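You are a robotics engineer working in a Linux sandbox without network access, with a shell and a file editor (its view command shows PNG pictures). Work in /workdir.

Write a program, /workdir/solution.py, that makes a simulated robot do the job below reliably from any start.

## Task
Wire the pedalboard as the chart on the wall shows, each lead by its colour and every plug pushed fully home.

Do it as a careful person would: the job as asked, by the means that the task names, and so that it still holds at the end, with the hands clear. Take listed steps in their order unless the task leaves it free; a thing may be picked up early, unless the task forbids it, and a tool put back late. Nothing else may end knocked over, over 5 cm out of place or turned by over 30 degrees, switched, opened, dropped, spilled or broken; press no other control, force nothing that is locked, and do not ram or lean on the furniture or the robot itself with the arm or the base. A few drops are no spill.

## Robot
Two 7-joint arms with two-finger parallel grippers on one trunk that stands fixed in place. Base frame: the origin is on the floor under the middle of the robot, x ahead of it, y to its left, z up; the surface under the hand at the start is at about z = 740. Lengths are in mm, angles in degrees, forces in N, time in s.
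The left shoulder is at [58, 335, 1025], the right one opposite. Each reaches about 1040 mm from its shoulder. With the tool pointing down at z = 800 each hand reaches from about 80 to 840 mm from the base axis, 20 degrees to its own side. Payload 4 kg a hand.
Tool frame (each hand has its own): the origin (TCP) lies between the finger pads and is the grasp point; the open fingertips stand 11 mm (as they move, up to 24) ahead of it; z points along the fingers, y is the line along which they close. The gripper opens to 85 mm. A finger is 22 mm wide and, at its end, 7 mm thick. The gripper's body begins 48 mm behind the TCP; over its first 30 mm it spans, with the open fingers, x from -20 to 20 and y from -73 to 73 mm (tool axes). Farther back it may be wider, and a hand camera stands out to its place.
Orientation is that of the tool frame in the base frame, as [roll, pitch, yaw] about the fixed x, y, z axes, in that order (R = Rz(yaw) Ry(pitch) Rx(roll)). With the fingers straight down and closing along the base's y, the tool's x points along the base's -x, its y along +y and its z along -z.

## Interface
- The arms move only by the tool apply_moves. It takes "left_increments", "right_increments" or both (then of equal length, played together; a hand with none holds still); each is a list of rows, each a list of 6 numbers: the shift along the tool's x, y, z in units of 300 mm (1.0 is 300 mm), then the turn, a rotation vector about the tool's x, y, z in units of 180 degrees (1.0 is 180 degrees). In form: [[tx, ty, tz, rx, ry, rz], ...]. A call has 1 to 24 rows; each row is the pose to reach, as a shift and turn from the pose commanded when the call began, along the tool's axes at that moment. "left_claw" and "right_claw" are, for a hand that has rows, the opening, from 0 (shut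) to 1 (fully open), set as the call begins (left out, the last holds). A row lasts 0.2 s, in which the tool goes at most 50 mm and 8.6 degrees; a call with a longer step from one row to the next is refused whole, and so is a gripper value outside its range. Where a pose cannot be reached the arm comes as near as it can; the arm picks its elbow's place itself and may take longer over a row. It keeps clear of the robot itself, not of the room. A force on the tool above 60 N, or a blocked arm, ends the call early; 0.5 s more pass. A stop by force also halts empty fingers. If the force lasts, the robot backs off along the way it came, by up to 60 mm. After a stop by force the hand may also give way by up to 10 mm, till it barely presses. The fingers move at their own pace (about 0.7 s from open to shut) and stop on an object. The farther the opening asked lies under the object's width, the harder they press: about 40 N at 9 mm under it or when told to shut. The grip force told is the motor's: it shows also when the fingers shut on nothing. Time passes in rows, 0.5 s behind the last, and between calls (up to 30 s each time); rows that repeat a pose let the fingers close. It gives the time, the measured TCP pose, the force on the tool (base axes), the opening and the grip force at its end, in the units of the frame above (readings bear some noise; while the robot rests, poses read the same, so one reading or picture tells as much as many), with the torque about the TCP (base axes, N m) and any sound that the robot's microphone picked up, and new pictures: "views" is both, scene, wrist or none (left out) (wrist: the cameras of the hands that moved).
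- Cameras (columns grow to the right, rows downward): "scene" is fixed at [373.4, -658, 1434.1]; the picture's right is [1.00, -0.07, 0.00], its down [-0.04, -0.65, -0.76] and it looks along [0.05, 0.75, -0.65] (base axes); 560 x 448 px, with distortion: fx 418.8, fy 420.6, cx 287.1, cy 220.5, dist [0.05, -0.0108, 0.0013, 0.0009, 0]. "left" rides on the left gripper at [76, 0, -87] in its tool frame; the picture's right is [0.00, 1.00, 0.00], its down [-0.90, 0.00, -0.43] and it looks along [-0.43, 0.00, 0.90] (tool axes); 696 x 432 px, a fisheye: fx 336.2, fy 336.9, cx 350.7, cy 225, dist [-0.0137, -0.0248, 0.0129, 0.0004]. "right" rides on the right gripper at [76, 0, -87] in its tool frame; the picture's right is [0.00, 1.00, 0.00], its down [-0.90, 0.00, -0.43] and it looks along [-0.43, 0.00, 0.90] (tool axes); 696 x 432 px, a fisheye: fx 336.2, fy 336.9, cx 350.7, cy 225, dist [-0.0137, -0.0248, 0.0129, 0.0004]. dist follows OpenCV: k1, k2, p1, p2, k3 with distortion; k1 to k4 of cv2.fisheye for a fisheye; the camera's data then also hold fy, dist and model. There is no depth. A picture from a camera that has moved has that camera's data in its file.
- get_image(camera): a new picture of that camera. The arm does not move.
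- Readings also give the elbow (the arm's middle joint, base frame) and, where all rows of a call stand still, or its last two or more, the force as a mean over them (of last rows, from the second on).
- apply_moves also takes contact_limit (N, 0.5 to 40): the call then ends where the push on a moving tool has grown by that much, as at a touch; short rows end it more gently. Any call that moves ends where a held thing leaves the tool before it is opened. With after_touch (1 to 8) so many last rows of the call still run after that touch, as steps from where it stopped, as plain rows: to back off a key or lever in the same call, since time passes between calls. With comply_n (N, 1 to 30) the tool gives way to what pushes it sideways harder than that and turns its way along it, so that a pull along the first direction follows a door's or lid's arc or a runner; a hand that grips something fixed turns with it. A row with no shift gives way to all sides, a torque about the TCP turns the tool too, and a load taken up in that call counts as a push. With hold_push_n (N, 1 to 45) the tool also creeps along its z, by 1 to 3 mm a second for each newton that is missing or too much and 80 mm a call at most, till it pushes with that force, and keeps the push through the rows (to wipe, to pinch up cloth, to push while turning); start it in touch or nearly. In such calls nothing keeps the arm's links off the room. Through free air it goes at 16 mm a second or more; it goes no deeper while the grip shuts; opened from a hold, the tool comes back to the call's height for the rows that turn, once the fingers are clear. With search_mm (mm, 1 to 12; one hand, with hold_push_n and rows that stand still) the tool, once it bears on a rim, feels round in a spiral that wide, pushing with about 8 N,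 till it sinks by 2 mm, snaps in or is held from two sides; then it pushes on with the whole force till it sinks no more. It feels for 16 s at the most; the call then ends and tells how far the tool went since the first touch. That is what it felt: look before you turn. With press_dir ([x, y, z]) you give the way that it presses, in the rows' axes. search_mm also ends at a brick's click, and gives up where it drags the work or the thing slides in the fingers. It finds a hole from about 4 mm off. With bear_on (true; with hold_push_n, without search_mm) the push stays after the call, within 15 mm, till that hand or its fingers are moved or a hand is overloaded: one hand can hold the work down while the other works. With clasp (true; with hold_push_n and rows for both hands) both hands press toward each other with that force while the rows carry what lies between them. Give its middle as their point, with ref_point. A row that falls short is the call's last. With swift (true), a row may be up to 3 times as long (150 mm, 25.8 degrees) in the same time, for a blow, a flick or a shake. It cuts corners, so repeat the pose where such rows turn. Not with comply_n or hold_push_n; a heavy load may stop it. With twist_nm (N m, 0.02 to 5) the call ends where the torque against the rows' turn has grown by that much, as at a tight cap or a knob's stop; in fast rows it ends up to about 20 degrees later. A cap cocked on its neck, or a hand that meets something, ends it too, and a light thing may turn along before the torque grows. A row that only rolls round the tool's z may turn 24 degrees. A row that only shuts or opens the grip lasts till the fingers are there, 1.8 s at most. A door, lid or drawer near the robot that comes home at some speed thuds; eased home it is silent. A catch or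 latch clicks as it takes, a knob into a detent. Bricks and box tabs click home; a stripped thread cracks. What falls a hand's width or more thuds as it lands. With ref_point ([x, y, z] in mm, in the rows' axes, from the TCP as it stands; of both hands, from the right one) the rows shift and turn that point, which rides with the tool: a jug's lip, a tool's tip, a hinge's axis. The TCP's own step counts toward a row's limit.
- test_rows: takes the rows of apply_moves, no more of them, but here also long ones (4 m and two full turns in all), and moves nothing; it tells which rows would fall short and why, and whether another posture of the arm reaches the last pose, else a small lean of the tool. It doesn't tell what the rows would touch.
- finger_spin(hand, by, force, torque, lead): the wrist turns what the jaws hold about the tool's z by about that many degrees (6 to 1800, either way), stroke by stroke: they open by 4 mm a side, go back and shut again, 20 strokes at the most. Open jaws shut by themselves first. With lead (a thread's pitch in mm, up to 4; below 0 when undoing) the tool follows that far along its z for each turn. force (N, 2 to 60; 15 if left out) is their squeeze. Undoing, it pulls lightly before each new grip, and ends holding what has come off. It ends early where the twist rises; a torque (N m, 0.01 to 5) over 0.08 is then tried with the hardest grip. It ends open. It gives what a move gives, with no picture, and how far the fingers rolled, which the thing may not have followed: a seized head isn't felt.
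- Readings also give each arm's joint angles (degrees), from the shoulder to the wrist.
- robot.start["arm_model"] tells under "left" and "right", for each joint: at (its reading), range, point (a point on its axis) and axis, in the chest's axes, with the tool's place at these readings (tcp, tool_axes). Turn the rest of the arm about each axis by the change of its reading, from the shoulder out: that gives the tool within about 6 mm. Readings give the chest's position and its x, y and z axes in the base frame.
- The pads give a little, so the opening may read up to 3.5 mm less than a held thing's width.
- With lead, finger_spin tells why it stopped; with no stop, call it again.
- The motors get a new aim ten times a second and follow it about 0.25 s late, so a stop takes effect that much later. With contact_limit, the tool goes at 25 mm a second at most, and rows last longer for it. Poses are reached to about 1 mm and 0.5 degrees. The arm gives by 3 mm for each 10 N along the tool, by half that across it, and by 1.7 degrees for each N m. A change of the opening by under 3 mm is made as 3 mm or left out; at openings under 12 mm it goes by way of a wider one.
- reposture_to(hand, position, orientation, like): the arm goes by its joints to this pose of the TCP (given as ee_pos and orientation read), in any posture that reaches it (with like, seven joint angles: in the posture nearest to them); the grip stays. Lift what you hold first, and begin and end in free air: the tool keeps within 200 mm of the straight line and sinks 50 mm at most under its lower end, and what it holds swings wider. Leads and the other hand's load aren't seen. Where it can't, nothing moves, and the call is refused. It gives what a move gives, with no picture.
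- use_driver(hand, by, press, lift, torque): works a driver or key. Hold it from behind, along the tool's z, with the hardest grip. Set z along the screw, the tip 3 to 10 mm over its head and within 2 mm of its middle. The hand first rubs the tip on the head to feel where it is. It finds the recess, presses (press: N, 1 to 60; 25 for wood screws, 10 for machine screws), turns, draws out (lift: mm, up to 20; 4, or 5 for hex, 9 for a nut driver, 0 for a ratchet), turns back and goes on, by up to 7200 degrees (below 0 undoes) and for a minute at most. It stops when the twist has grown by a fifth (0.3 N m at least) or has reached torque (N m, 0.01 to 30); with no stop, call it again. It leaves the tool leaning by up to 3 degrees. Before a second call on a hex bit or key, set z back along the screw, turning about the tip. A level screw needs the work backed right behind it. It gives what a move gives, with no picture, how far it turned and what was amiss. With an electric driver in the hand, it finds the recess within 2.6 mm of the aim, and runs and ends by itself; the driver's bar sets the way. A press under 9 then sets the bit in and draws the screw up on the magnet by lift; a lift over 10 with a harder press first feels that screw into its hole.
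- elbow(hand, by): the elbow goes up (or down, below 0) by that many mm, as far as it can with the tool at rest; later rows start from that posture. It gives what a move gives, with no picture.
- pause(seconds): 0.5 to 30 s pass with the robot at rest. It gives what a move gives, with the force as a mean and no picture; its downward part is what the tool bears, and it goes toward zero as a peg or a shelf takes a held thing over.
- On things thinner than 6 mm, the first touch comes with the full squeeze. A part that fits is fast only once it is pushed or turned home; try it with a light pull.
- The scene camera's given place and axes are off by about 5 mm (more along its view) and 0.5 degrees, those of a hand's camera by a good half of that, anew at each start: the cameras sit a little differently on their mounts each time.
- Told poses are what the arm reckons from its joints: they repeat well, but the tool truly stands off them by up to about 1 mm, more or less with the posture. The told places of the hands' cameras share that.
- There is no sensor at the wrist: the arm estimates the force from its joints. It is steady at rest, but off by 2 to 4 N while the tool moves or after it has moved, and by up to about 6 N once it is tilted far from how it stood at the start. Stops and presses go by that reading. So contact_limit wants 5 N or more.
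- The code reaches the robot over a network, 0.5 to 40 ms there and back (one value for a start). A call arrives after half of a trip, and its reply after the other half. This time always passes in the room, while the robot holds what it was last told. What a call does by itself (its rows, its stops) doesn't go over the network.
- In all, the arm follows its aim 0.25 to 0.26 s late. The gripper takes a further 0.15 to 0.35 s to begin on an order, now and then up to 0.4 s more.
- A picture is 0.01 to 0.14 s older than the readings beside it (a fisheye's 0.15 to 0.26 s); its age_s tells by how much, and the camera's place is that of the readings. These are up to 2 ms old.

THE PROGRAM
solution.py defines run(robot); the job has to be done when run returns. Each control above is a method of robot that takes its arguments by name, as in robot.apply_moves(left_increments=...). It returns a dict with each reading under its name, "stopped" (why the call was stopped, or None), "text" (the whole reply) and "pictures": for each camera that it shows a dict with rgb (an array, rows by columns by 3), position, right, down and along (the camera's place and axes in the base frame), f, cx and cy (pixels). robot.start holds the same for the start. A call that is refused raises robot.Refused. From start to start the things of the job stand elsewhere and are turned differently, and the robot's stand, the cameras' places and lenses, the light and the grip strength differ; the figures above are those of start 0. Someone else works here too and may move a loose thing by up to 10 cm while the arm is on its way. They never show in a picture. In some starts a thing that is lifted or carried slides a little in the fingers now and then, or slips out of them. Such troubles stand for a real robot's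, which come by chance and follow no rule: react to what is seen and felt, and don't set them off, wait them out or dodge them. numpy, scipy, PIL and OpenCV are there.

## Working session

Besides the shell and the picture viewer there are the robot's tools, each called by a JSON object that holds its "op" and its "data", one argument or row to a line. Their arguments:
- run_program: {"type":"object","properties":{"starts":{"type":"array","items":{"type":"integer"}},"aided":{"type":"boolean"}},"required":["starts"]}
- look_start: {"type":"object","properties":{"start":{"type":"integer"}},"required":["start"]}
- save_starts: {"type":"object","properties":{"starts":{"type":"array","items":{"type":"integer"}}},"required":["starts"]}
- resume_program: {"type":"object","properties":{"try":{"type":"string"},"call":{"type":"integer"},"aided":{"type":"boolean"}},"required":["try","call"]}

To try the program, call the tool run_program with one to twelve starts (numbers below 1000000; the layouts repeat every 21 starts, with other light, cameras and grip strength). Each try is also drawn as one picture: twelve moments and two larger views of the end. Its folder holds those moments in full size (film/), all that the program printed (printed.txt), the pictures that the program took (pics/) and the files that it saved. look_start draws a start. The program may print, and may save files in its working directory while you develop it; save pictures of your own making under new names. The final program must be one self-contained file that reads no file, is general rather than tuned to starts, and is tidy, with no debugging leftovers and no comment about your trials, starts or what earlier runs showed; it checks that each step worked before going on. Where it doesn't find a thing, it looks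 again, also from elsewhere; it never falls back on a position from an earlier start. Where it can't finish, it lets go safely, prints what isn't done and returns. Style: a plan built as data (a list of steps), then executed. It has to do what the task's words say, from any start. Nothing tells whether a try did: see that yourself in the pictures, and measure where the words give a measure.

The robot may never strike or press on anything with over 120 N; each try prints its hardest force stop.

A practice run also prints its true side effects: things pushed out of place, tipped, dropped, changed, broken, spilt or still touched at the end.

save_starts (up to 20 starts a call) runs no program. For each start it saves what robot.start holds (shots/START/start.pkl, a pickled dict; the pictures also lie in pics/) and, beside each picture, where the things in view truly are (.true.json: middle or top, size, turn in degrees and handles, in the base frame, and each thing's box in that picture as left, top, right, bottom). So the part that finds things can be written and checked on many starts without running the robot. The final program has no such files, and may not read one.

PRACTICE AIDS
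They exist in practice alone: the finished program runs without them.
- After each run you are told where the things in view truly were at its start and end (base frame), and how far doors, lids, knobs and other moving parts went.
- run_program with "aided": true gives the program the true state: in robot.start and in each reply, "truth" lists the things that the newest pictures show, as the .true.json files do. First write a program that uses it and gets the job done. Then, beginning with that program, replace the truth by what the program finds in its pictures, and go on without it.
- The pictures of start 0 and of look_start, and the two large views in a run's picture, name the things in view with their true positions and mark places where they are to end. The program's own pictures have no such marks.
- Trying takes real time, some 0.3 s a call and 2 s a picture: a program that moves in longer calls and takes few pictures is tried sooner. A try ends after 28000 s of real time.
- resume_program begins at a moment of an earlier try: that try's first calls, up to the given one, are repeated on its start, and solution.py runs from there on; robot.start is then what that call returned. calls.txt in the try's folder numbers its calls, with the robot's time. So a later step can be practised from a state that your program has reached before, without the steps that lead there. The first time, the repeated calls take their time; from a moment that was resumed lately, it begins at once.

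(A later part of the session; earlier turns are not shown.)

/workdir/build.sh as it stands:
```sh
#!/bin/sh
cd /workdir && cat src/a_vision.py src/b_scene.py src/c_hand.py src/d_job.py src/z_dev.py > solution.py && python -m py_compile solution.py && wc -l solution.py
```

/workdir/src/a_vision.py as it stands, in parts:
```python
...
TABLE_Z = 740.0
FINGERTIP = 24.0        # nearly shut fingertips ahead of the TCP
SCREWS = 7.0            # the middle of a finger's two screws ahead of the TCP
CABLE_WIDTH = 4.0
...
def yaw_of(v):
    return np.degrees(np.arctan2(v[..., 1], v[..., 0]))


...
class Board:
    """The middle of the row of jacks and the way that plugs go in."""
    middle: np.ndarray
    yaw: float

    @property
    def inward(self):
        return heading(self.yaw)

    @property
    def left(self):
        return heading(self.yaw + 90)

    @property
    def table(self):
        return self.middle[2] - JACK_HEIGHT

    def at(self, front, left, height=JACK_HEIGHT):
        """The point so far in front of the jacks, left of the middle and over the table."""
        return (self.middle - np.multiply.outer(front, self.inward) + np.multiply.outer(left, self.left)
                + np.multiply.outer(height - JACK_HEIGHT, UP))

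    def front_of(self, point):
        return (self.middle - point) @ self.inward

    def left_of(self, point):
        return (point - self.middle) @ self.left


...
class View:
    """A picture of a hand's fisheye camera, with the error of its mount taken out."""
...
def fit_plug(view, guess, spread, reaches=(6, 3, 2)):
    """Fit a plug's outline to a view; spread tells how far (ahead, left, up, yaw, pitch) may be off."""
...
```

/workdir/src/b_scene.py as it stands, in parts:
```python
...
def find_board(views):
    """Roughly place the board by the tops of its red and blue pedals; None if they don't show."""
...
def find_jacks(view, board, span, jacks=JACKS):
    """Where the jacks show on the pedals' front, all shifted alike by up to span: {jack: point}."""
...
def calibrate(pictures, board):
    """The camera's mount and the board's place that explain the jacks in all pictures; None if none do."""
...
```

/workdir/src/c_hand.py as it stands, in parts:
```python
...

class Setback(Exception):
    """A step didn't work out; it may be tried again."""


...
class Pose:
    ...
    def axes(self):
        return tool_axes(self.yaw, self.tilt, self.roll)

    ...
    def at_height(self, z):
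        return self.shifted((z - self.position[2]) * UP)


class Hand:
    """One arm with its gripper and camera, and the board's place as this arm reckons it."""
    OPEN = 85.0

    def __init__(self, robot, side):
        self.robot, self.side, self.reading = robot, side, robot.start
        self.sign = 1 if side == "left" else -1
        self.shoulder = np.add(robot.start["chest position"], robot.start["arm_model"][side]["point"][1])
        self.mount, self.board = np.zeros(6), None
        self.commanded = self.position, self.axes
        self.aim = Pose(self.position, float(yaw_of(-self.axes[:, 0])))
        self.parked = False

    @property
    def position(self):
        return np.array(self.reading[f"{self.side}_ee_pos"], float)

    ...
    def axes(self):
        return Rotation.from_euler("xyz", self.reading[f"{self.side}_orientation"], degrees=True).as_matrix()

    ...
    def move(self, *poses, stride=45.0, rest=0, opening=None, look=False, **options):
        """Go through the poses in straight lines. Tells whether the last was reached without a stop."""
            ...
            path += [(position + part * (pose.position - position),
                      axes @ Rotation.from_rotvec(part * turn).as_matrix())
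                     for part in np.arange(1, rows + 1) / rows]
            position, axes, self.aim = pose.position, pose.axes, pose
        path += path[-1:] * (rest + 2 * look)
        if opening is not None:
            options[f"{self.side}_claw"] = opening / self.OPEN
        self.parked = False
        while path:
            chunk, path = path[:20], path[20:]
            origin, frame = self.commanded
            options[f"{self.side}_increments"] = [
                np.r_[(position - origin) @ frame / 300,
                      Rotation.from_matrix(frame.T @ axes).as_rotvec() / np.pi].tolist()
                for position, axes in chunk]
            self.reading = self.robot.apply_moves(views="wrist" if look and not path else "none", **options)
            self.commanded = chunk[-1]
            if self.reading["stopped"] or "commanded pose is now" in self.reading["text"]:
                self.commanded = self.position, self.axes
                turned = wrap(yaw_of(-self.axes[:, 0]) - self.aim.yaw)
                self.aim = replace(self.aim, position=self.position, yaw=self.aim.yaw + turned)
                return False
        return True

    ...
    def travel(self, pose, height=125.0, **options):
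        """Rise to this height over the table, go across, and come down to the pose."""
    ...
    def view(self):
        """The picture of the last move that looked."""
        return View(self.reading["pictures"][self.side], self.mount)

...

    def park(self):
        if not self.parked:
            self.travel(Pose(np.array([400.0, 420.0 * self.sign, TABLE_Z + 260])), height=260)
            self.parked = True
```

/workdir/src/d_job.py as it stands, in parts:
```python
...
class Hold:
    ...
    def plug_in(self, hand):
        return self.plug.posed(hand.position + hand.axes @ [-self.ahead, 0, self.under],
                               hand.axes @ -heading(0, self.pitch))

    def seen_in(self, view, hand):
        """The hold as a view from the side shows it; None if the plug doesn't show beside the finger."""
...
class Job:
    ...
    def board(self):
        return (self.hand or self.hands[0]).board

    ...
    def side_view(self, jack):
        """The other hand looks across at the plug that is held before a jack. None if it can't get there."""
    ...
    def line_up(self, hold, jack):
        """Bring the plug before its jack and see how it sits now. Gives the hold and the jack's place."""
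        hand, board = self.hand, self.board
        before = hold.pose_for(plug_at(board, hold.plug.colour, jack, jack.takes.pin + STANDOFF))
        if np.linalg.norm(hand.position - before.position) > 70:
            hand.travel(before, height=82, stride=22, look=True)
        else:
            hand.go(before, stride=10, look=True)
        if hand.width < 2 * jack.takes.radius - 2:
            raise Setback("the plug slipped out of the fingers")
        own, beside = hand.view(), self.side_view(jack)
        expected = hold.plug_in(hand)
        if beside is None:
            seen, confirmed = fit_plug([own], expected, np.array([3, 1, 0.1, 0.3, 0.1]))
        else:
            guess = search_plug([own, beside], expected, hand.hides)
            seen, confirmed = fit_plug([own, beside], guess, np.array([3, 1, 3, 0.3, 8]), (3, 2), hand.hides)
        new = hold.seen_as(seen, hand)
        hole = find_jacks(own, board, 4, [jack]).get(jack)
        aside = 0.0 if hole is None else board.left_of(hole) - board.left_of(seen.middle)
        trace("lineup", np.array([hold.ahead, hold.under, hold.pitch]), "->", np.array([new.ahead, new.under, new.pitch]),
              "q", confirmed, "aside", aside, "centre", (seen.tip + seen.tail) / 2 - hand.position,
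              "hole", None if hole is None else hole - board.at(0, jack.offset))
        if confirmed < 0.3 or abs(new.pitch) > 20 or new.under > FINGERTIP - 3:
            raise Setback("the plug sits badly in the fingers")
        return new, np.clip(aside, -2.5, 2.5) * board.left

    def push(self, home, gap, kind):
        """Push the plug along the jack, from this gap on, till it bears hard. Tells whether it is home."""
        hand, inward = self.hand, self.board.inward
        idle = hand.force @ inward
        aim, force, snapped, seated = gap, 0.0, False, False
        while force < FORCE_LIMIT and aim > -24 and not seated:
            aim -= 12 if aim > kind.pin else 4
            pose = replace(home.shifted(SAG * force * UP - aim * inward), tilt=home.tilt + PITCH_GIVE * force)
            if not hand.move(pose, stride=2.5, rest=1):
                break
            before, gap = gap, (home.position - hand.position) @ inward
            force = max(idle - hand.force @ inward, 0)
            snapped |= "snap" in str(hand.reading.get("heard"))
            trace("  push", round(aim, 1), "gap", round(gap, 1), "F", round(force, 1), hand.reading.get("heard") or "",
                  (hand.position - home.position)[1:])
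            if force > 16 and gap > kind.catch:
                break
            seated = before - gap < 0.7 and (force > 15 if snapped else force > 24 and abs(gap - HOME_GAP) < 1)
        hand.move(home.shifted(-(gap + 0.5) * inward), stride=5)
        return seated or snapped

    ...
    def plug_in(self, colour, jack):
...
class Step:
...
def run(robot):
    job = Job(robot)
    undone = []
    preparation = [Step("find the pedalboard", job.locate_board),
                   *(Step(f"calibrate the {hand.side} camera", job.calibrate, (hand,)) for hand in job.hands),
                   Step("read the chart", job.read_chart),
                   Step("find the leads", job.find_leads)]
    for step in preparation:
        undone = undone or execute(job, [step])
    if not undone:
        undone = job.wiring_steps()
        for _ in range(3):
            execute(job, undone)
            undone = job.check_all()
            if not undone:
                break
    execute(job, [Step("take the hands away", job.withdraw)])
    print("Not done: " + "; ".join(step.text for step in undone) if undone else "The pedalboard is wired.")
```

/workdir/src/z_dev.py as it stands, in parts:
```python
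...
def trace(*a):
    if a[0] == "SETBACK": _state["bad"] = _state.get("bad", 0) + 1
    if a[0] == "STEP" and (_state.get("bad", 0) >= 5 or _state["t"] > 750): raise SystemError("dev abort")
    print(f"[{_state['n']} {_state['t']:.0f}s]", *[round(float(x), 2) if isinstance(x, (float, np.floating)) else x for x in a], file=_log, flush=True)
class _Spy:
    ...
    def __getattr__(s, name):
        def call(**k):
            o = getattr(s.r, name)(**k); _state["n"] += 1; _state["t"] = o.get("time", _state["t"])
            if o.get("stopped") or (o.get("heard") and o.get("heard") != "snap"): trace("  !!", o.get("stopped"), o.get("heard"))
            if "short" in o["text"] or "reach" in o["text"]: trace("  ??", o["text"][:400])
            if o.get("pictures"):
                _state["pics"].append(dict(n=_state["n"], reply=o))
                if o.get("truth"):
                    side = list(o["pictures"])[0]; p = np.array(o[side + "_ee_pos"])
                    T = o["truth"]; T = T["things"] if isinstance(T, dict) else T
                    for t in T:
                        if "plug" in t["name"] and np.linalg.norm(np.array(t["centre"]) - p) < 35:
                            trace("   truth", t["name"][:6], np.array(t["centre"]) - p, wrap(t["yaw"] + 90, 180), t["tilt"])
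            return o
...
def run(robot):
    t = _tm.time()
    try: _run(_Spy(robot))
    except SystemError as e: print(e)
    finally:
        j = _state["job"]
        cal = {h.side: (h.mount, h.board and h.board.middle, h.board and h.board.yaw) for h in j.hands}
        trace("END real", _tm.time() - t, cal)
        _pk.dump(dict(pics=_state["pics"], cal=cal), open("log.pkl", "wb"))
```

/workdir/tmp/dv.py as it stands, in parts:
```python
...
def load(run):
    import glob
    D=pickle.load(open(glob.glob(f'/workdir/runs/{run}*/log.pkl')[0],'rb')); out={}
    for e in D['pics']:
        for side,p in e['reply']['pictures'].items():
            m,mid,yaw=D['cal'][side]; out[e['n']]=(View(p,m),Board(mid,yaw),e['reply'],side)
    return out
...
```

View /workdir/tmp/a.png

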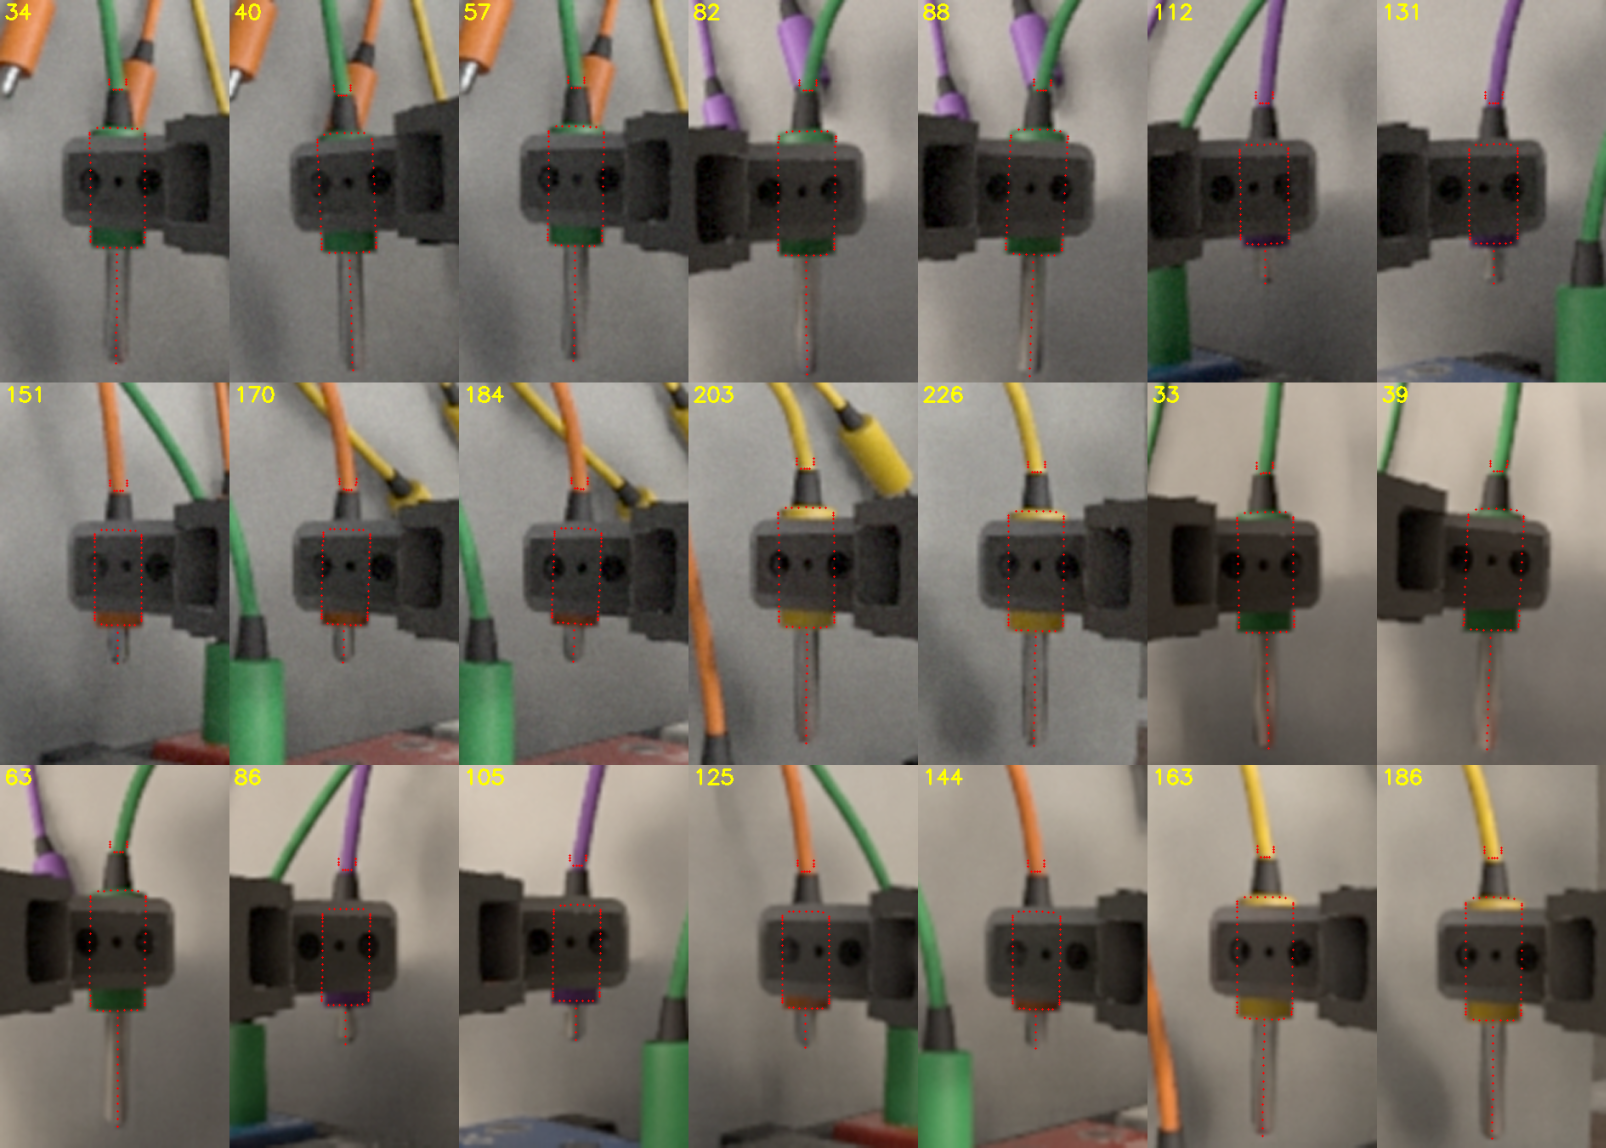

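```bash
cd /workdir && python - <<'E'
p='src/a_vision.py'; s=open(p).read()
s=s.replace("SCREWS = 7.0 ","SCREWS = 5.9 ")
open(p,'w').write(s)

p='src/c_hand.py'; s=open(p).read()
s=s.replace('''    OPEN = 85.0
''','''    OPEN = 85.0
    POSTURE = (-30, 25, -45, 90, 18, 75, 140)   # elbow up and out; the wrist has room to turn outward
''')
s=s.replace('''        self.commanded = self.position, self.axes
        self.aim = Pose(self.position, float(yaw_of(-self.axes[:, 0])))
        self.parked = False
''','''        self.rest = Pose(np.array([400.0, 420.0 * self.sign, TABLE_Z + 260]), 30.0 * self.sign)
        self.commanded = self.position, self.axes
        self.aim = Pose(self.position, float(yaw_of(-self.axes[:, 0])))
''')
s=s.replace("        self.parked = False\n        while path","        while path")
s=s.replace('''            if self.reading["stopped"] or "commanded pose is now" in self.reading["text"]:''',
'''            if self.reading["stopped"] or any(sign in self.reading["text"] for sign in FELL_SHORT):''')
s=s.replace('''class Setback(''','''FELL_SHORT = ("commanded pose is now", "out of reach")


class Setback(''')
a=s.index("    def park(self):")
s=s[:a]+'''    @property
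    def parked(self):
        return self.aim is self.rest

    def park(self):
        if not self.parked:
            self.travel(self.rest, height=260)

    def unwind(self):
        """If the wrist is wound the wrong way round, bring the arm into its working posture."""
        wrist = self.reading[f"{self.side}_joint angles"][6] + self.sign * self.aim.yaw
        if wrist < 0:
            self.move(self.aim.at_height(max(self.position[2], self.rest.position[2])))
            orientation = Rotation.from_matrix(self.rest.axes).as_euler("xyz", degrees=True)
            self.reading = self.robot.reposture_to(hand=self.side, position=self.rest.position.tolist(),
                                                   orientation=orientation.tolist(), like=list(self.POSTURE))
            trace("unwound", self.reading["text"][-700:])
            self.commanded, self.aim = (self.position, self.axes), self.rest
'''
open(p,'w').write(s)

p='src/d_job.py'; s=open(p).read()
a=s.index("        own, beside = hand.view(), self.side_view(jack)"); b=s.index("    def push(self")
s=s[:a]+'''        own, beside = hand.view(), self.side_view(jack)
        new = beside and hold.seen_in(beside, hand)
        seen = fit_plug(own, (new or hold).plug_in(hand), [3, 1, 0.1, 0.3, 0.1])
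        if new is None:
            new = replace(hold, ahead=(hand.position - seen.middle) @ hand.axes[:, 0])
        hole = find_jacks(own, board, 4, [jack]).get(jack)
        aside = 0.0 if hole is None else board.left_of(hole) - board.left_of(seen.middle)
        trace("lineup", np.array([hold.ahead, hold.under, hold.pitch]), "->", np.array([new.ahead, new.under, new.pitch]),
              "aside", aside, "centre", (new.plug_in(hand).tip + new.plug_in(hand).tail) / 2 - hand.position,
              "hole", None if hole is None else hole - board.at(0, jack.offset))
        if abs(new.pitch) > 20 or new.under > FINGERTIP - 2:
            raise Setback("the plug sits badly in the fingers")
        return new, np.clip(aside, -2.5, 2.5) * board.left

'''+s[b:]
s=s.replace('''    preparation = [Step("find the pedalboard", job.locate_board),
''','''    preparation = [*(Step(f"ready the {hand.side} arm", hand.unwind) for hand in job.hands),
                   Step("find the pedalboard", job.locate_board),
''')
open(p,'w').write(s)

p='src/z_dev.py'; s=open(p).read()
s=s.replace('''trace("  ??", o["text"][:400])''','''trace("  ??", [l for l in o["text"].split("\\n") if "reach" in l or "short" in l or "joint angles" in l])''')
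s=s.replace('''            if o.get("pictures"):''','''            _state.setdefault("joints", []).append((_state["n"], o.get("left_joint angles"), o.get("right_joint angles")))
            if o.get("pictures"):''').replace("cal=cal)","cal=cal, joints=_state.get('joints'))")
open(p,'w').write(s)
E
./build.sh; python tmp/t3.py 012_start0 2>&1 | tail -5 | cut -c1-200
```

```text
1273 solution.py
('012_start0', 24, 'green') 1.81 d1.5 y1 a37 [0.93 0.01 0.   0.98 0.99 1.  ]
false high
63 [[ 1.83  0.41  0.04  9.73]
 [ 1.88  0.95  0.34 26.14]
 [ 1.9   1.67  1.04 36.19]]
```

{"op": "run_program", "data": {
  "starts": [1,2,3,4,6,7,8,9,10,11,12,13],
  "aided": true
}}

```text
start 1: the program ran to its end; ended at 84 s after 30 calls; force stops 0; side effects: none; picture: runs/013_start1/film.png
truly, at the start (base frame, mm): yellow patch lead middle [379.0, 117.0, 746.0]; yellow patch plug middle [462.0, 189.0, 747.0], turned -53.0 degrees; yellow patch plug middle [492.0, 147.0, 747.0], turned -53.0 degrees; green patch lead middle [291.0, -69.0, 743.0]; green patch plug middle [397.0, -26.0, 747.0], turned -81.0 degrees; green patch plug middle [405.0, -77.0, 747.0], turned -81.0 degrees; orange power lead middle [309.0, 92.0, 743.0]; orange power plug middle [414.0, 89.0, 746.0], turned -107.0 degrees; orange power plug middle [399.0, 39.0, 746.0], turned -107.0 degrees; purple power lead middle [398.0, -196.0, 743.0]; purple power plug middle [491.0, -150.0, 746.0], turned -78.0 degrees; purple power plug middle [502.0, -200.0, 746.0], turned -78.0 degrees; knurled bushing nut middle [271.0, -315.0, 755.0], turned -90.0 degrees; knurled bushing nut middle [271.0, -355.0, 755.0], turned -90.0 degrees; bushing holder middle [271.0, -375.0, 747.0], turned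 -90.0 degrees; knurled bushing nut middle [271.0, -395.0, 755.0], turned -90.0 degrees
truly, at the end (base frame, mm): yellow patch lead middle [379.0, 117.0, 746.0]; yellow patch plug middle [462.0, 189.0, 747.0], turned -53.0 degrees; yellow patch plug middle [492.0, 147.0, 747.0], turned -53.0 degrees; green patch lead middle [291.0, -69.0, 743.0]; green patch plug middle [397.0, -26.0, 747.0], turned -81.0 degrees; green patch plug middle [405.0, -77.0, 747.0], turned -81.0 degrees; orange power lead middle [309.0, 92.0, 743.0]; orange power plug middle [414.0, 89.0, 746.0], turned -107.0 degrees; orange power plug middle [399.0, 39.0, 746.0], turned -107.0 degrees; purple power lead middle [398.0, -196.0, 743.0]; purple power plug middle [491.0, -150.0, 746.0], turned -78.0 degrees; purple power plug middle [502.0, -200.0, 746.0], turned -78.0 degrees; knurled bushing nut middle [271.0, -435.0, 755.0], turned -90.0 degrees; knurled bushing nut middle [271.0, -395.0, 755.0], turned -90.0 degrees; ukulele neck middle [369.0, -535.0, 752.0], turned -90.0 degrees; knurled bushing nut middle [271.0, -355.0, 755.0], turned -90.0 degrees
truly, parts that move: door lever turns from 0 (shut) to 40 (open) degrees: -0 at the start, -0 to -0 on the way, -0 at the end
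calibrate the right camera: the jacks don't show clearly
calibrate the right camera: the jacks don't show clearly
Not done: calibrate the right camera

start 2: the program ran to its end; ended at 58 s after 20 calls; force stops 0; side effects: none; picture: runs/013_start2/film.png
truly, at the start (base frame, mm): yellow patch lead middle [351.0, 137.0, 743.0]; yellow patch plug middle [451.0, 193.0, 747.0], turned -74.0 degrees; yellow patch plug middle [465.0, 143.0, 747.0], turned -74.0 degrees; green patch lead middle [371.0, -19.0, 745.0]; green patch plug middle [482.0, 0.0, 747.0], turned -94.0 degrees; green patch plug middle [478.0, -52.0, 747.0], turned -94.0 degrees; orange power lead middle [265.0, -25.0, 743.0]; orange power plug middle [365.0, 6.0, 746.0], turned -87.0 degrees; orange power plug middle [367.0, -46.0, 746.0], turned -87.0 degrees; purple power lead middle [405.0, -264.0, 743.0]; purple power plug middle [483.0, -206.0, 746.0], turned -56.0 degrees; purple power plug middle [512.0, -249.0, 746.0], turned -56.0 degrees; knurled bushing nut middle [271.0, -315.0, 755.0], turned -90.0 degrees; knurled bushing nut middle [271.0, -355.0, 755.0], turned -90.0 degrees; bushing holder middle [271.0, -375.0, 747.0], turned -90.0 degrees; knurled bushing nut middle [271.0, -395.0, 755.0], turned -90.0 degrees
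truly, at the end (base frame, mm): yellow patch lead middle [351.0, 137.0, 743.0]; yellow patch plug middle [451.0, 193.0, 747.0], turned -74.0 degrees; yellow patch plug middle [465.0, 143.0, 747.0], turned -74.0 degrees; green patch lead middle [371.0, -19.0, 745.0]; green patch plug middle [482.0, 0.0, 747.0], turned -94.0 degrees; green patch plug middle [478.0, -52.0, 747.0], turned -94.0 degrees; orange power lead middle [265.0, -25.0, 743.0]; orange power plug middle [365.0, 6.0, 746.0], turned -87.0 degrees; orange power plug middle [367.0, -46.0, 746.0], turned -87.0 degrees; purple power lead middle [405.0, -264.0, 743.0]; purple power plug middle [483.0, -206.0, 746.0], turned -56.0 degrees; purple power plug middle [512.0, -249.0, 746.0], turned -56.0 degrees; knurled bushing nut middle [271.0, -435.0, 755.0], turned -90.0 degrees; knurled bushing nut middle [271.0, -395.0, 755.0], turned -90.0 degrees; ukulele neck middle [369.0, -535.0, 752.0], turned -90.0 degrees; knurled bushing nut middle [271.0, -355.0, 755.0], turned -90.0 degrees
calibrate the left camera: the jacks don't show clearly
calibrate the left camera: the jacks don't show clearly
Not done: calibrate the left camera

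start 3: the program ran to its end; ended at 431 s after 202 calls; force stops 0; side effects: none; picture: runs/013_start3/film.png
truly, at the start (base frame, mm): yellow patch lead middle [368.0, 283.0, 743.0]; yellow patch plug middle [479.0, 258.0, 747.0], turned -115.0 degrees; yellow patch plug middle [457.0, 211.0, 747.0], turned -115.0 degrees; green patch lead middle [366.0, 6.0, 743.0]; green patch plug middle [478.0, 19.0, 747.0], turned -97.0 degrees; green patch plug middle [473.0, -33.0, 747.0], turned -97.0 degrees; orange power lead middle [350.0, 185.0, 743.0]; orange power plug middle [446.0, 142.0, 746.0], turned -129.0 degrees; orange power plug middle [413.0, 102.0, 746.0], turned -129.0 degrees; purple power lead middle [342.0, -211.0, 743.0]; purple power plug middle [432.0, -164.0, 746.0], turned -71.0 degrees; purple power plug middle [449.0, -214.0, 746.0], turned -71.0 degrees; knurled bushing nut middle [271.0, -265.0, 755.0], turned -90.0 degrees; knurled bushing nut middle [271.0, -305.0, 755.0], turned -90.0 degrees; bushing holder middle [271.0, -325.0, 747.0], turned -90.0 degrees; knurled bushing nut middle [271.0, -345.0, 755.0], turned -90.0 degrees
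truly, at the end (base frame, mm): yellow patch lead middle [426.0, 181.0, 764.0]; yellow patch plug middle [535.0, 207.0, 783.0], turned -90.0 degrees; yellow patch plug middle [535.0, 156.0, 783.0], turned -90.0 degrees; green patch lead middle [435.0, 7.0, 763.0]; green patch plug middle [535.0, 90.0, 783.0], turned -90.0 degrees; green patch plug middle [535.0, -76.0, 783.0], turned -90.0 degrees; orange power lead middle [430.0, 80.0, 764.0]; orange power plug middle [528.0, 123.0, 783.0], turned -90.0 degrees; orange power plug middle [528.0, 39.0, 783.0], turned -90.0 degrees; purple power lead middle [430.0, -59.0, 764.0]; purple power plug middle [528.0, -25.0, 783.0], turned -90.0 degrees; purple power plug middle [528.0, -109.0, 783.0], turned -90.0 degrees; ukulele neck middle [369.0, -485.0, 752.0], turned -90.0 degrees; knurled bushing nut middle [271.0, -385.0, 755.0], turned -90.0 degrees; white string guide middle [280.0, -450.0, 746.0], turned -90.0 degrees; knurled bushing nut middle [271.0, -345.0, 755.0], turned -90.0 degrees
The pedalboard is wired.

start 4: the program ran to its end; ended at 424 s after 207 calls; force stops 0; side effects: none; picture: runs/013_start4/film.png
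truly, at the start (base frame, mm): yellow patch lead middle [300.0, 154.0, 744.0]; yellow patch plug middle [393.0, 223.0, 747.0], turned -63.0 degrees; yellow patch plug middle [410.0, 178.0, 747.0], turned -67.0 degrees; green patch lead middle [389.0, -42.0, 743.0]; green patch plug middle [490.0, 9.0, 747.0], turned -77.0 degrees; green patch plug middle [502.0, -41.0, 747.0], turned -77.0 degrees; orange power lead middle [320.0, 107.0, 744.0]; orange power plug middle [422.0, 95.0, 746.0], turned -108.0 degrees; orange power plug middle [409.0, 53.0, 746.0], turned -106.0 degrees; purple power lead middle [313.0, -223.0, 743.0]; purple power plug middle [408.0, -178.0, 746.0], turned -79.0 degrees; purple power plug middle [418.0, -229.0, 746.0], turned -79.0 degrees; knurled bushing nut middle [271.0, -315.0, 755.0], turned -90.0 degrees; knurled bushing nut middle [271.0, -355.0, 755.0], turned -90.0 degrees; bushing holder middle [271.0, -375.0, 747.0], turned -90.0 degrees; knurled bushing nut middle [271.0, -395.0, 755.0], turned -90.0 degrees
truly, at the end (base frame, mm): yellow patch lead middle [429.0, 112.0, 765.0]; yellow patch plug middle [535.0, 157.0, 783.0], turned -90.0 degrees; yellow patch plug middle [535.0, 106.0, 783.0], turned -90.0 degrees; green patch lead middle [434.0, -44.0, 766.0]; green patch plug middle [535.0, 40.0, 783.0], turned -90.0 degrees; green patch plug middle [535.0, -126.0, 783.0], turned -90.0 degrees; orange power lead middle [430.0, 41.0, 765.0]; orange power plug middle [528.0, 73.0, 783.0], turned -90.0 degrees; orange power plug middle [528.0, -11.0, 783.0], turned -90.0 degrees; purple power lead middle [430.0, -116.0, 763.0]; purple power plug middle [528.0, -75.0, 783.0], turned -90.0 degrees; purple power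 plug middle [528.0, -159.0, 783.0], turned -90.0 degrees; knurled bushing nut middle [271.0, -435.0, 755.0], turned -90.0 degrees; knurled bushing nut middle [271.0, -395.0, 755.0], turned -90.0 degrees; ukulele neck middle [369.0, -534.0, 752.0], turned -90.0 degrees; knurled bushing nut middle [271.0, -355.0, 755.0], turned -90.0 degrees
truly, parts that move: door lever turns from 0 (shut) to 40 (open) degrees: -0 at the start, -0 to -0 on the way, -0 at the end
The pedalboard is wired.

start 6: the program ran to its end; ended at 606 s after 302 calls; force stops 0; side effects: none; picture: runs/013_start6/film.png
truly, at the start (base frame, mm): yellow patch lead middle [324.0, 145.0, 745.0]; yellow patch plug middle [427.0, 196.0, 747.0], turned -77.0 degrees; yellow patch plug middle [439.0, 145.0, 747.0], turned -79.0 degrees; green patch lead middle [383.0, -59.0, 743.0]; green patch plug middle [484.0, -8.0, 747.0], turned -77.0 degrees; green patch plug middle [496.0, -58.0, 747.0], turned -77.0 degrees; orange power lead middle [413.0, 142.0, 743.0]; orange power plug middle [514.0, 167.0, 746.0], turned -91.0 degrees; orange power plug middle [514.0, 115.0, 746.0], turned -91.0 degrees; purple power lead middle [290.0, -117.0, 743.0]; purple power plug middle [393.0, -101.0, 746.0], turned -94.0 degrees; purple power plug middle [388.0, -153.0, 746.0], turned -96.0 degrees; knurled bushing nut middle [271.0, -315.0, 755.0], turned -90.0 degrees; knurled bushing nut middle [271.0, -355.0, 755.0], turned -90.0 degrees; bushing holder middle [271.0, -375.0, 747.0], turned -90.0 degrees; knurled bushing nut middle [271.0, -395.0, 755.0], turned -90.0 degrees
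truly, at the end (base frame, mm): yellow patch lead middle [426.0, 129.0, 764.0]; yellow patch plug middle [535.0, 157.0, 783.0], turned -90.0 degrees; yellow patch plug middle [535.0, 106.0, 783.0], turned -90.0 degrees; green patch lead middle [434.0, -43.0, 766.0]; green patch plug middle [535.0, 40.0, 783.0], turned -90.0 degrees; green patch plug middle [535.0, -126.0, 783.0], turned -90.0 degrees; orange power lead middle [430.0, 30.0, 764.0]; orange power plug middle [528.0, 73.0, 783.0], turned -90.0 degrees; orange power plug middle [528.0, -11.0, 783.0], turned -90.0 degrees; purple power lead middle [431.0, -104.0, 764.0]; purple power plug middle [528.0, -75.0, 783.0], turned -90.0 degrees; purple power plug middle [528.0, -159.0, 783.0], turned -91.0 degrees; knurled bushing nut middle [271.0, -435.0, 755.0], turned -90.0 degrees; knurled bushing nut middle [271.0, -395.0, 755.0], turned -90.0 degrees; ukulele neck middle [369.0, -534.0, 752.0], turned -90.0 degrees; knurled bushing nut middle [271.0, -355.0, 755.0], turned -90.0 degrees
truly, parts that move: door lever turns from 0 (shut) to 40 (open) degrees: -0 at the start, -0 to -0 on the way, -0 at the end
The pedalboard is wired.

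start 7: the program ran to its end; ended at 58 s after 20 calls; force stops 0; side effects: none; picture: runs/013_start7/film.png
truly, at the start (base frame, mm): yellow patch lead middle [446.0, 164.0, 743.0]; yellow patch plug middle [559.0, 177.0, 747.0], turned -98.0 degrees; yellow patch plug middle [554.0, 125.0, 747.0], turned -97.0 degrees; green patch lead middle [444.0, -42.0, 743.0]; green patch plug middle [545.0, -44.0, 747.0], turned -87.0 degrees; green patch plug middle [547.0, -96.0, 747.0], turned -87.0 degrees; orange power lead middle [356.0, 179.0, 744.0]; orange power plug middle [454.0, 151.0, 746.0], turned -119.0 degrees; orange power plug middle [433.0, 106.0, 746.0], turned -121.0 degrees; purple power lead middle [301.0, -48.0, 743.0]; purple power plug middle [405.0, -53.0, 746.0], turned -107.0 degrees; purple power plug middle [390.0, -102.0, 746.0], turned -107.0 degrees; knurled bushing nut middle [321.0, -265.0, 755.0], turned -90.0 degrees; knurled bushing nut middle [321.0, -305.0, 755.0], turned -90.0 degrees; bushing holder middle [321.0, -325.0, 747.0], turned -90.0 degrees; knurled bushing nut middle [321.0, -345.0, 755.0], turned -90.0 degrees
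truly, at the end (base frame, mm): yellow patch lead middle [446.0, 164.0, 743.0]; yellow patch plug middle [559.0, 177.0, 747.0], turned -98.0 degrees; yellow patch plug middle [554.0, 125.0, 747.0], turned -97.0 degrees; green patch lead middle [444.0, -42.0, 743.0]; green patch plug middle [545.0, -44.0, 747.0], turned -87.0 degrees; green patch plug middle [547.0, -96.0, 747.0], turned -87.0 degrees; orange power lead middle [356.0, 179.0, 744.0]; orange power plug middle [454.0, 151.0, 746.0], turned -119.0 degrees; orange power plug middle [433.0, 106.0, 746.0], turned -121.0 degrees; purple power lead middle [301.0, -48.0, 743.0]; purple power plug middle [405.0, -53.0, 746.0], turned -107.0 degrees; purple power plug middle [390.0, -102.0, 746.0], turned -107.0 degrees; knurled bushing nut middle [321.0, -385.0, 755.0], turned -90.0 degrees; ukulele neck middle [419.0, -484.0, 752.0], turned -90.0 degrees; white string guide middle [330.0, -450.0, 746.0], turned -90.0 degrees; knurled bushing nut middle [321.0, -345.0, 755.0], turned -90.0 degrees
calibrate the left camera: the jacks don't show clearly
calibrate the left camera: the jacks don't show clearly
Not done: calibrate the left camera

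start 8: the program ran to its end; ended at 469 s after 223 calls; force stops 0; side effects: none; picture: runs/013_start8/film.png
truly, at the start (base frame, mm): yellow patch lead middle [495.0, 204.0, 743.0]; yellow patch plug middle [609.0, 198.0, 747.0], turned -106.0 degrees; yellow patch plug middle [595.0, 148.0, 747.0], turned -106.0 degrees; green patch lead middle [465.0, 4.0, 743.0]; green patch plug middle [578.0, 15.0, 747.0], turned -97.0 degrees; green patch plug middle [571.0, -36.0, 747.0], turned -97.0 degrees; orange power lead middle [394.0, 167.0, 743.0]; orange power plug middle [496.0, 155.0, 746.0], turned -111.0 degrees; orange power plug middle [485.0, 117.0, 746.0], turned -105.0 degrees; purple power lead middle [382.0, -145.0, 743.0]; purple power plug middle [468.0, -86.0, 746.0], turned -70.0 degrees; purple power plug middle [486.0, -135.0, 746.0], turned -70.0 degrees; knurled bushing nut middle [371.0, -265.0, 755.0], turned -90.0 degrees; knurled bushing nut middle [371.0, -305.0, 755.0], turned -90.0 degrees; bushing holder middle [371.0, -325.0, 747.0], turned -90.0 degrees; knurled bushing nut middle [371.0, -345.0, 755.0], turned -90.0 degrees
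truly, at the end (base frame, mm): yellow patch lead middle [526.0, 182.0, 763.0]; yellow patch plug middle [635.0, 207.0, 783.0], turned -90.0 degrees; yellow patch plug middle [635.0, 156.0, 783.0], turned -90.0 degrees; green patch lead middle [535.0, 8.0, 763.0]; green patch plug middle [635.0, 90.0, 783.0], turned -90.0 degrees; green patch plug middle [635.0, -76.0, 783.0], turned -90.0 degrees; orange power lead middle [530.0, 78.0, 763.0]; orange power plug middle [628.0, 123.0, 783.0], turned -90.0 degrees; orange power plug middle [628.0, 39.0, 783.0], turned -90.0 degrees; purple power lead middle [530.0, -66.0, 764.0]; purple power plug middle [628.0, -25.0, 783.0], turned -90.0 degrees; purple power plug middle [628.0, -109.0, 783.0], turned -90.0 degrees; knurled bushing nut middle [371.0, -385.0, 755.0], turned -90.0 degrees; knurled bushing nut middle [371.0, -345.0, 755.0], turned -90.0 degrees; white string guide middle [380.0, -450.0, 746.0], turned -90.0 degrees; bass tuner middle [380.0, -513.0, 765.0], turned -90.0 degrees
The pedalboard is wired.

start 9: the program ran to its end; ended at 645 s after 310 calls; force stops 0; side effects: none; picture: runs/013_start9/film.png
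truly, at the start (base frame, mm): yellow patch lead middle [356.0, 116.0, 744.0]; yellow patch plug middle [431.0, 201.0, 747.0], turned -59.0 degrees; yellow patch plug middle [462.0, 160.0, 747.0], turned -52.0 degrees; green patch lead middle [374.0, 31.0, 746.0]; green patch plug middle [479.0, -8.0, 747.0], turned -120.0 degrees; green patch plug middle [466.0, -31.0, 747.0], turned -113.0 degrees; orange power lead middle [299.0, 88.0, 744.0]; orange power plug middle [391.0, 125.0, 746.0], turned -88.0 degrees; orange power plug middle [405.0, 85.0, 747.0], turned -76.0 degrees; purple power lead middle [300.0, -108.0, 743.0]; purple power plug middle [404.0, -116.0, 746.0], turned -109.0 degrees; purple power plug middle [387.0, -165.0, 746.0], turned -109.0 degrees; knurled bushing nut middle [271.0, -315.0, 755.0], turned -90.0 degrees; knurled bushing nut middle [271.0, -355.0, 755.0], turned -90.0 degrees; bushing holder middle [271.0, -375.0, 747.0], turned -90.0 degrees; knurled bushing nut middle [271.0, -395.0, 755.0], turned -90.0 degrees
truly, at the end (base frame, mm): yellow patch lead middle [452.0, 88.0, 779.0]; yellow patch plug middle [535.0, 106.0, 783.0], turned -104.0 degrees; yellow patch plug middle [535.0, 157.0, 783.0], turned 90.0 degrees; green patch lead middle [434.0, -38.0, 768.0]; green patch plug middle [535.0, 40.0, 783.0], turned -90.0 degrees; green patch plug middle [535.0, -126.0, 783.0], turned -90.0 degrees; orange power lead middle [432.0, 30.0, 760.0]; orange power plug middle [528.0, 73.0, 783.0], turned -90.0 degrees; orange power plug middle [527.0, -11.0, 782.0], turned -90.0 degrees; purple power lead middle [430.0, -117.0, 763.0]; purple power plug middle [528.0, -75.0, 783.0], turned -90.0 degrees; purple power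 plug middle [528.0, -159.0, 783.0], turned -90.0 degrees; knurled bushing nut middle [271.0, -435.0, 755.0], turned -90.0 degrees; knurled bushing nut middle [271.0, -395.0, 755.0], turned -90.0 degrees; ukulele neck middle [369.0, -534.0, 752.0], turned -90.0 degrees; knurled bushing nut middle [271.0, -355.0, 755.0], turned -90.0 degrees
truly, parts that move: door lever turns from 0 (shut) to 40 (open) degrees: -0 at the start, -0 to -0 on the way, -0 at the end
plug the orange lead into FUZZ DC: the orange plug can't be laid clear
The pedalboard is wired.

start 10: the program ran to its end; ended at 444 s after 216 calls; force stops 0; side effects: none; picture: runs/013_start10/film.png
truly, at the start (base frame, mm): yellow patch lead middle [406.0, 198.0, 743.0]; yellow patch plug middle [508.0, 249.0, 747.0], turned -77.0 degrees; yellow patch plug middle [520.0, 198.0, 747.0], turned -77.0 degrees; green patch lead middle [385.0, -99.0, 743.0]; green patch plug middle [468.0, -21.0, 747.0], turned -60.0 degrees; green patch plug middle [494.0, -66.0, 747.0], turned -60.0 degrees; orange power lead middle [396.0, 38.0, 743.0]; orange power plug middle [466.0, 115.0, 746.0], turned -57.0 degrees; orange power plug middle [495.0, 71.0, 746.0], turned -57.0 degrees; purple power lead middle [489.0, -88.0, 743.0]; purple power plug middle [571.0, -18.0, 746.0], turned -93.0 degrees; purple power plug middle [568.0, -70.0, 746.0], turned -93.0 degrees; knurled bushing nut middle [321.0, -315.0, 755.0], turned -90.0 degrees; knurled bushing nut middle [321.0, -355.0, 755.0], turned -90.0 degrees; bushing holder middle [321.0, -375.0, 747.0], turned -90.0 degrees; knurled bushing nut middle [321.0, -395.0, 755.0], turned -90.0 degrees
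truly, at the end (base frame, mm): yellow patch lead middle [476.0, 131.0, 764.0]; yellow patch plug middle [585.0, 157.0, 783.0], turned -90.0 degrees; yellow patch plug middle [585.0, 106.0, 783.0], turned -90.0 degrees; green patch lead middle [485.0, -43.0, 763.0]; green patch plug middle [585.0, 40.0, 783.0], turned -90.0 degrees; green patch plug middle [585.0, -126.0, 783.0], turned -90.0 degrees; orange power lead middle [480.0, 30.0, 764.0]; orange power plug middle [578.0, 73.0, 783.0], turned -90.0 degrees; orange power plug middle [578.0, -11.0, 783.0], turned -90.0 degrees; purple power lead middle [494.0, -152.0, 764.0]; purple power plug middle [578.0, -75.0, 783.0], turned -90.0 degrees; purple power plug middle [578.0, -159.0, 783.0], turned -90.0 degrees; knurled bushing nut middle [321.0, -435.0, 755.0], turned -90.0 degrees; knurled bushing nut middle [321.0, -395.0, 755.0], turned -90.0 degrees; knurled bushing nut middle [321.0, -355.0, 755.0], turned -90.0 degrees; bushing holder middle [321.0, -375.0, 747.0], turned -90.0 degrees
The pedalboard is wired.

start 11: the program ran to its end; ended at 132 s after 41 calls; force stops 0; side effects: none; picture: runs/013_start11/film.png
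truly, at the start (base frame, mm): yellow patch lead middle [313.0, 283.0, 743.0]; yellow patch plug middle [411.0, 340.0, 747.0], turned -73.0 degrees; yellow patch plug middle [427.0, 290.0, 747.0], turned -73.0 degrees; green patch lead middle [300.0, 75.0, 743.0]; green patch plug middle [413.0, 64.0, 747.0], turned -109.0 degrees; green patch plug middle [396.0, 15.0, 747.0], turned -109.0 degrees; orange power lead middle [282.0, 173.0, 743.0]; orange power plug middle [387.0, 168.0, 746.0], turned -108.0 degrees; orange power plug middle [371.0, 118.0, 746.0], turned -108.0 degrees; purple power lead middle [376.0, -169.0, 743.0]; purple power plug middle [464.0, -118.0, 746.0], turned -70.0 degrees; purple power plug middle [482.0, -167.0, 746.0], turned -70.0 degrees; knurled bushing nut middle [271.0, -215.0, 755.0], turned -90.0 degrees; knurled bushing nut middle [271.0, -255.0, 755.0], turned -90.0 degrees; bushing holder middle [271.0, -275.0, 747.0], turned -90.0 degrees; knurled bushing nut middle [271.0, -295.0, 755.0], turned -90.0 degrees
truly, at the end (base frame, mm): yellow patch lead middle [313.0, 283.0, 743.0]; yellow patch plug middle [411.0, 340.0, 747.0], turned -73.0 degrees; yellow patch plug middle [427.0, 290.0, 747.0], turned -73.0 degrees; green patch lead middle [300.0, 75.0, 743.0]; green patch plug middle [413.0, 64.0, 747.0], turned -109.0 degrees; green patch plug middle [396.0, 15.0, 747.0], turned -109.0 degrees; orange power lead middle [282.0, 173.0, 743.0]; orange power plug middle [387.0, 168.0, 746.0], turned -108.0 degrees; orange power plug middle [371.0, 118.0, 746.0], turned -108.0 degrees; purple power lead middle [376.0, -169.0, 743.0]; purple power plug middle [464.0, -118.0, 746.0], turned -70.0 degrees; purple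 power plug middle [482.0, -167.0, 746.0], turned -70.0 degrees; ukulele neck middle [369.0, -434.0, 752.0], turned -90.0 degrees; bass tuner middle [281.0, -463.0, 765.0], turned -90.0 degrees; white string guide middle [280.0, -400.0, 746.0], turned -90.0 degrees; knurled bushing nut middle [271.0, -335.0, 755.0], turned -90.0 degrees
calibrate the left camera: the jacks don't show clearly
calibrate the right camera: the jacks don't show clearly
calibrate the right camera: the jacks don't show clearly
Not done: calibrate the right camera

start 12: the program ran to its end; ended at 804 s after 365 calls; force stops 0; side effects: none; picture: runs/013_start12/film.png
truly, at the start (base frame, mm): yellow patch lead middle [269.0, 190.0, 743.0]; yellow patch plug middle [383.0, 193.0, 747.0], turned -101.0 degrees; yellow patch plug middle [373.0, 142.0, 747.0], turned -101.0 degrees; green patch lead middle [403.0, 14.0, 743.0]; green patch plug middle [517.0, -6.0, 747.0], turned -122.0 degrees; green patch plug middle [490.0, -51.0, 747.0], turned -122.0 degrees; orange power lead middle [332.0, 86.0, 743.0]; orange power plug middle [436.0, 94.0, 746.0], turned -100.0 degrees; orange power plug middle [427.0, 43.0, 746.0], turned -100.0 degrees; purple power lead middle [275.0, -214.0, 743.0]; purple power plug middle [354.0, -146.0, 746.0], turned -64.0 degrees; purple power plug middle [377.0, -193.0, 746.0], turned -64.0 degrees; knurled bushing nut middle [271.0, -315.0, 755.0], turned -90.0 degrees; knurled bushing nut middle [271.0, -355.0, 755.0], turned -90.0 degrees; bushing holder middle [271.0, -375.0, 747.0], turned -90.0 degrees; knurled bushing nut middle [271.0, -395.0, 755.0], turned -90.0 degrees
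truly, at the end (base frame, mm): yellow patch lead middle [400.0, 172.0, 755.0]; yellow patch plug middle [535.0, 157.0, 783.0], turned -90.0 degrees; yellow patch plug middle [427.0, 68.0, 747.0], turned -131.0 degrees; green patch lead middle [434.0, -50.0, 766.0]; green patch plug middle [535.0, 40.0, 783.0], turned -90.0 degrees; green patch plug middle [535.0, -126.0, 783.0], turned -90.0 degrees; orange power lead middle [430.0, 30.0, 764.0]; orange power plug middle [528.0, 73.0, 783.0], turned -90.0 degrees; orange power plug middle [528.0, -11.0, 783.0], turned -90.0 degrees; purple power lead middle [430.0, -117.0, 763.0]; purple power plug middle [528.0, -75.0, 783.0], turned -90.0 degrees; purple power plug middle [528.0, -159.0, 783.0], turned -90.0 degrees; knurled bushing nut middle [271.0, -435.0, 755.0], turned -90.0 degrees; knurled bushing nut middle [271.0, -395.0, 755.0], turned -90.0 degrees; ukulele neck middle [369.0, -534.0, 752.0], turned -90.0 degrees; knurled bushing nut middle [271.0, -355.0, 755.0], turned -90.0 degrees
truly, parts that move: door lever turns from 0 (shut) to 40 (open) degrees: -0 at the start, -0 to -0 on the way, -0 at the end
plug the yellow lead into FUZZ IN: the yellow plug can't be laid clear
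plug the yellow lead into FUZZ IN: the yellow plug can't be laid clear
plug the yellow lead into FUZZ IN: the yellow plug can't be laid clear
plug the yellow lead into FUZZ IN: the yellow plug can't be laid clear
dev abort

start 13: the program ran to its end; ended at 57 s after 20 calls; force stops 0; side effects: none; picture: runs/013_start13/film.png
truly, at the start (base frame, mm): yellow patch lead middle [446.0, 116.0, 743.0]; yellow patch plug middle [559.0, 130.0, 747.0], turned -96.0 degrees; yellow patch plug middle [554.0, 78.0, 747.0], turned -96.0 degrees; green patch lead middle [333.0, -73.0, 743.0]; green patch plug middle [446.0, -76.0, 747.0], turned -105.0 degrees; green patch plug middle [433.0, -127.0, 747.0], turned -105.0 degrees; orange power lead middle [332.0, 12.0, 743.0]; orange power plug middle [424.0, 63.0, 746.0], turned -75.0 degrees; orange power plug middle [437.0, 13.0, 746.0], turned -75.0 degrees; purple power lead middle [469.0, -184.0, 743.0]; purple power plug middle [554.0, -125.0, 746.0], turned -70.0 degrees; purple power plug middle [572.0, -174.0, 746.0], turned -70.0 degrees; knurled bushing nut middle [321.0, -365.0, 755.0], turned -90.0 degrees; knurled bushing nut middle [321.0, -405.0, 755.0], turned -90.0 degrees; bushing holder middle [321.0, -425.0, 747.0], turned -90.0 degrees; knurled bushing nut middle [321.0, -445.0, 755.0], turned -90.0 degrees
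truly, at the end (base frame, mm): yellow patch lead middle [446.0, 116.0, 743.0]; yellow patch plug middle [559.0, 130.0, 747.0], turned -96.0 degrees; yellow patch plug middle [554.0, 78.0, 747.0], turned -96.0 degrees; green patch lead middle [333.0, -73.0, 743.0]; green patch plug middle [446.0, -76.0, 747.0], turned -105.0 degrees; green patch plug middle [433.0, -127.0, 747.0], turned -105.0 degrees; orange power lead middle [332.0, 12.0, 743.0]; orange power plug middle [424.0, 63.0, 746.0], turned -75.0 degrees; orange power plug middle [437.0, 13.0, 746.0], turned -75.0 degrees; purple power lead middle [469.0, -184.0, 743.0]; purple power plug middle [554.0, -125.0, 746.0], turned -70.0 degrees; purple power plug middle [572.0, -174.0, 746.0], turned -70.0 degrees; knurled bushing nut middle [321.0, -405.0, 755.0], turned -90.0 degrees; knurled bushing nut middle [321.0, -445.0, 755.0], turned -90.0 degrees; knurled bushing nut middle [321.0, -365.0, 755.0], turned -90.0 degrees; knurled bushing nut middle [321.0, -485.0, 755.0], turned -90.0 degrees
calibrate the left camera: the jacks don't show clearly
calibrate the left camera: the jacks don't show clearly
Not done: calibrate the left camera
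```

```bash
cd /workdir && cat > tmp/t8.py <<'E'
exec(open('/workdir/tmp/dv.py').read().split("if __name__")[0])
import glob
def calsets(run):
    D=pickle.load(open(glob.glob(f'/workdir/runs/{run}/log.pkl')[0],'rb'))
    s=pickle.load(open(f'/workdir/shots/{int(run.split("start")[1])}/start.pkl','rb'))
    b0=find_board([View(s['pictures'][k]) for k in('left','right')])
    for side in 'left','right':
        pics=[e['reply']['pictures'][side] for e in D['pics'] if side in e['reply']['pictures']][:9]
        if pics: yield side,pics,b0,D['cal'][side]
if __name__=='__main__':
  for run in sys.argv[1:]:
    for side,pics,b0,cal in calsets(run):
        r=calibrate(pics,b0)
        print(run,side,b0.middle,b0.yaw,[len(find_jacks(View(p),b0,16)) for p in pics],r and (r[0],r[1].middle,round(r[1].yaw,2)))
E
python tmp/t8.py 013_start1 013_start2 013_start7 013_start11 013_start13 013_start3
```

```text
013_start1 left [545.   20.  783.5] 0 [5, 4, 4, 3, 4, 3, 3, 3, 3] (array([-1.81, -0.97, -0.44, -0.1 , -0.06, -0.11]), array([539.07,  15.86, 783.43]), np.float64(0.08))
013_start1 right [545.   20.  783.5] 0 [2, 2, 3, 3, 3, 2, 2, 2, 2] None
013_start2 left [529.   18.  783.5] 0 [2, 2, 2, 2, 2, 2, 2, 1, 2] None
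013_start7 left [571.   78.  783.5] 0 [1, 1, 1, 1, 1, 1, 1, 1, 1] None
013_start11 left [527.  128.  783.5] 0 [2, 1, 1, 1, 1, 1, 1, 1, 1] None
013_start11 right [527.  128.  783.5] 0 [1, 1, 1, 1, 1, 1, 1, 1, 2] None
013_start13 left [571.  -32.  783.5] 0 [2, 2, 2, 1, 1, 2, 2, 1, 1] None
013_start3 left [547.   62.  783.5] 0 [5, 4, 4, 3, 3, 4, 3, 2, 2] (array([-1.71, -1.42, -0.75, -0.11,  0.29,  0.19]), array([539.72,  64.49, 783.55]), np.float64(0.06))
013_start3 right [547.   62.  783.5] 0 [5, 4, 4, 5, 3, 4, 3, 3, 2] (array([ 3.21, -2.17, -1.4 ,  0.03,  0.09,  0.11]), array([539.09,  64.88, 783.35]), np.float64(-0.01))
```

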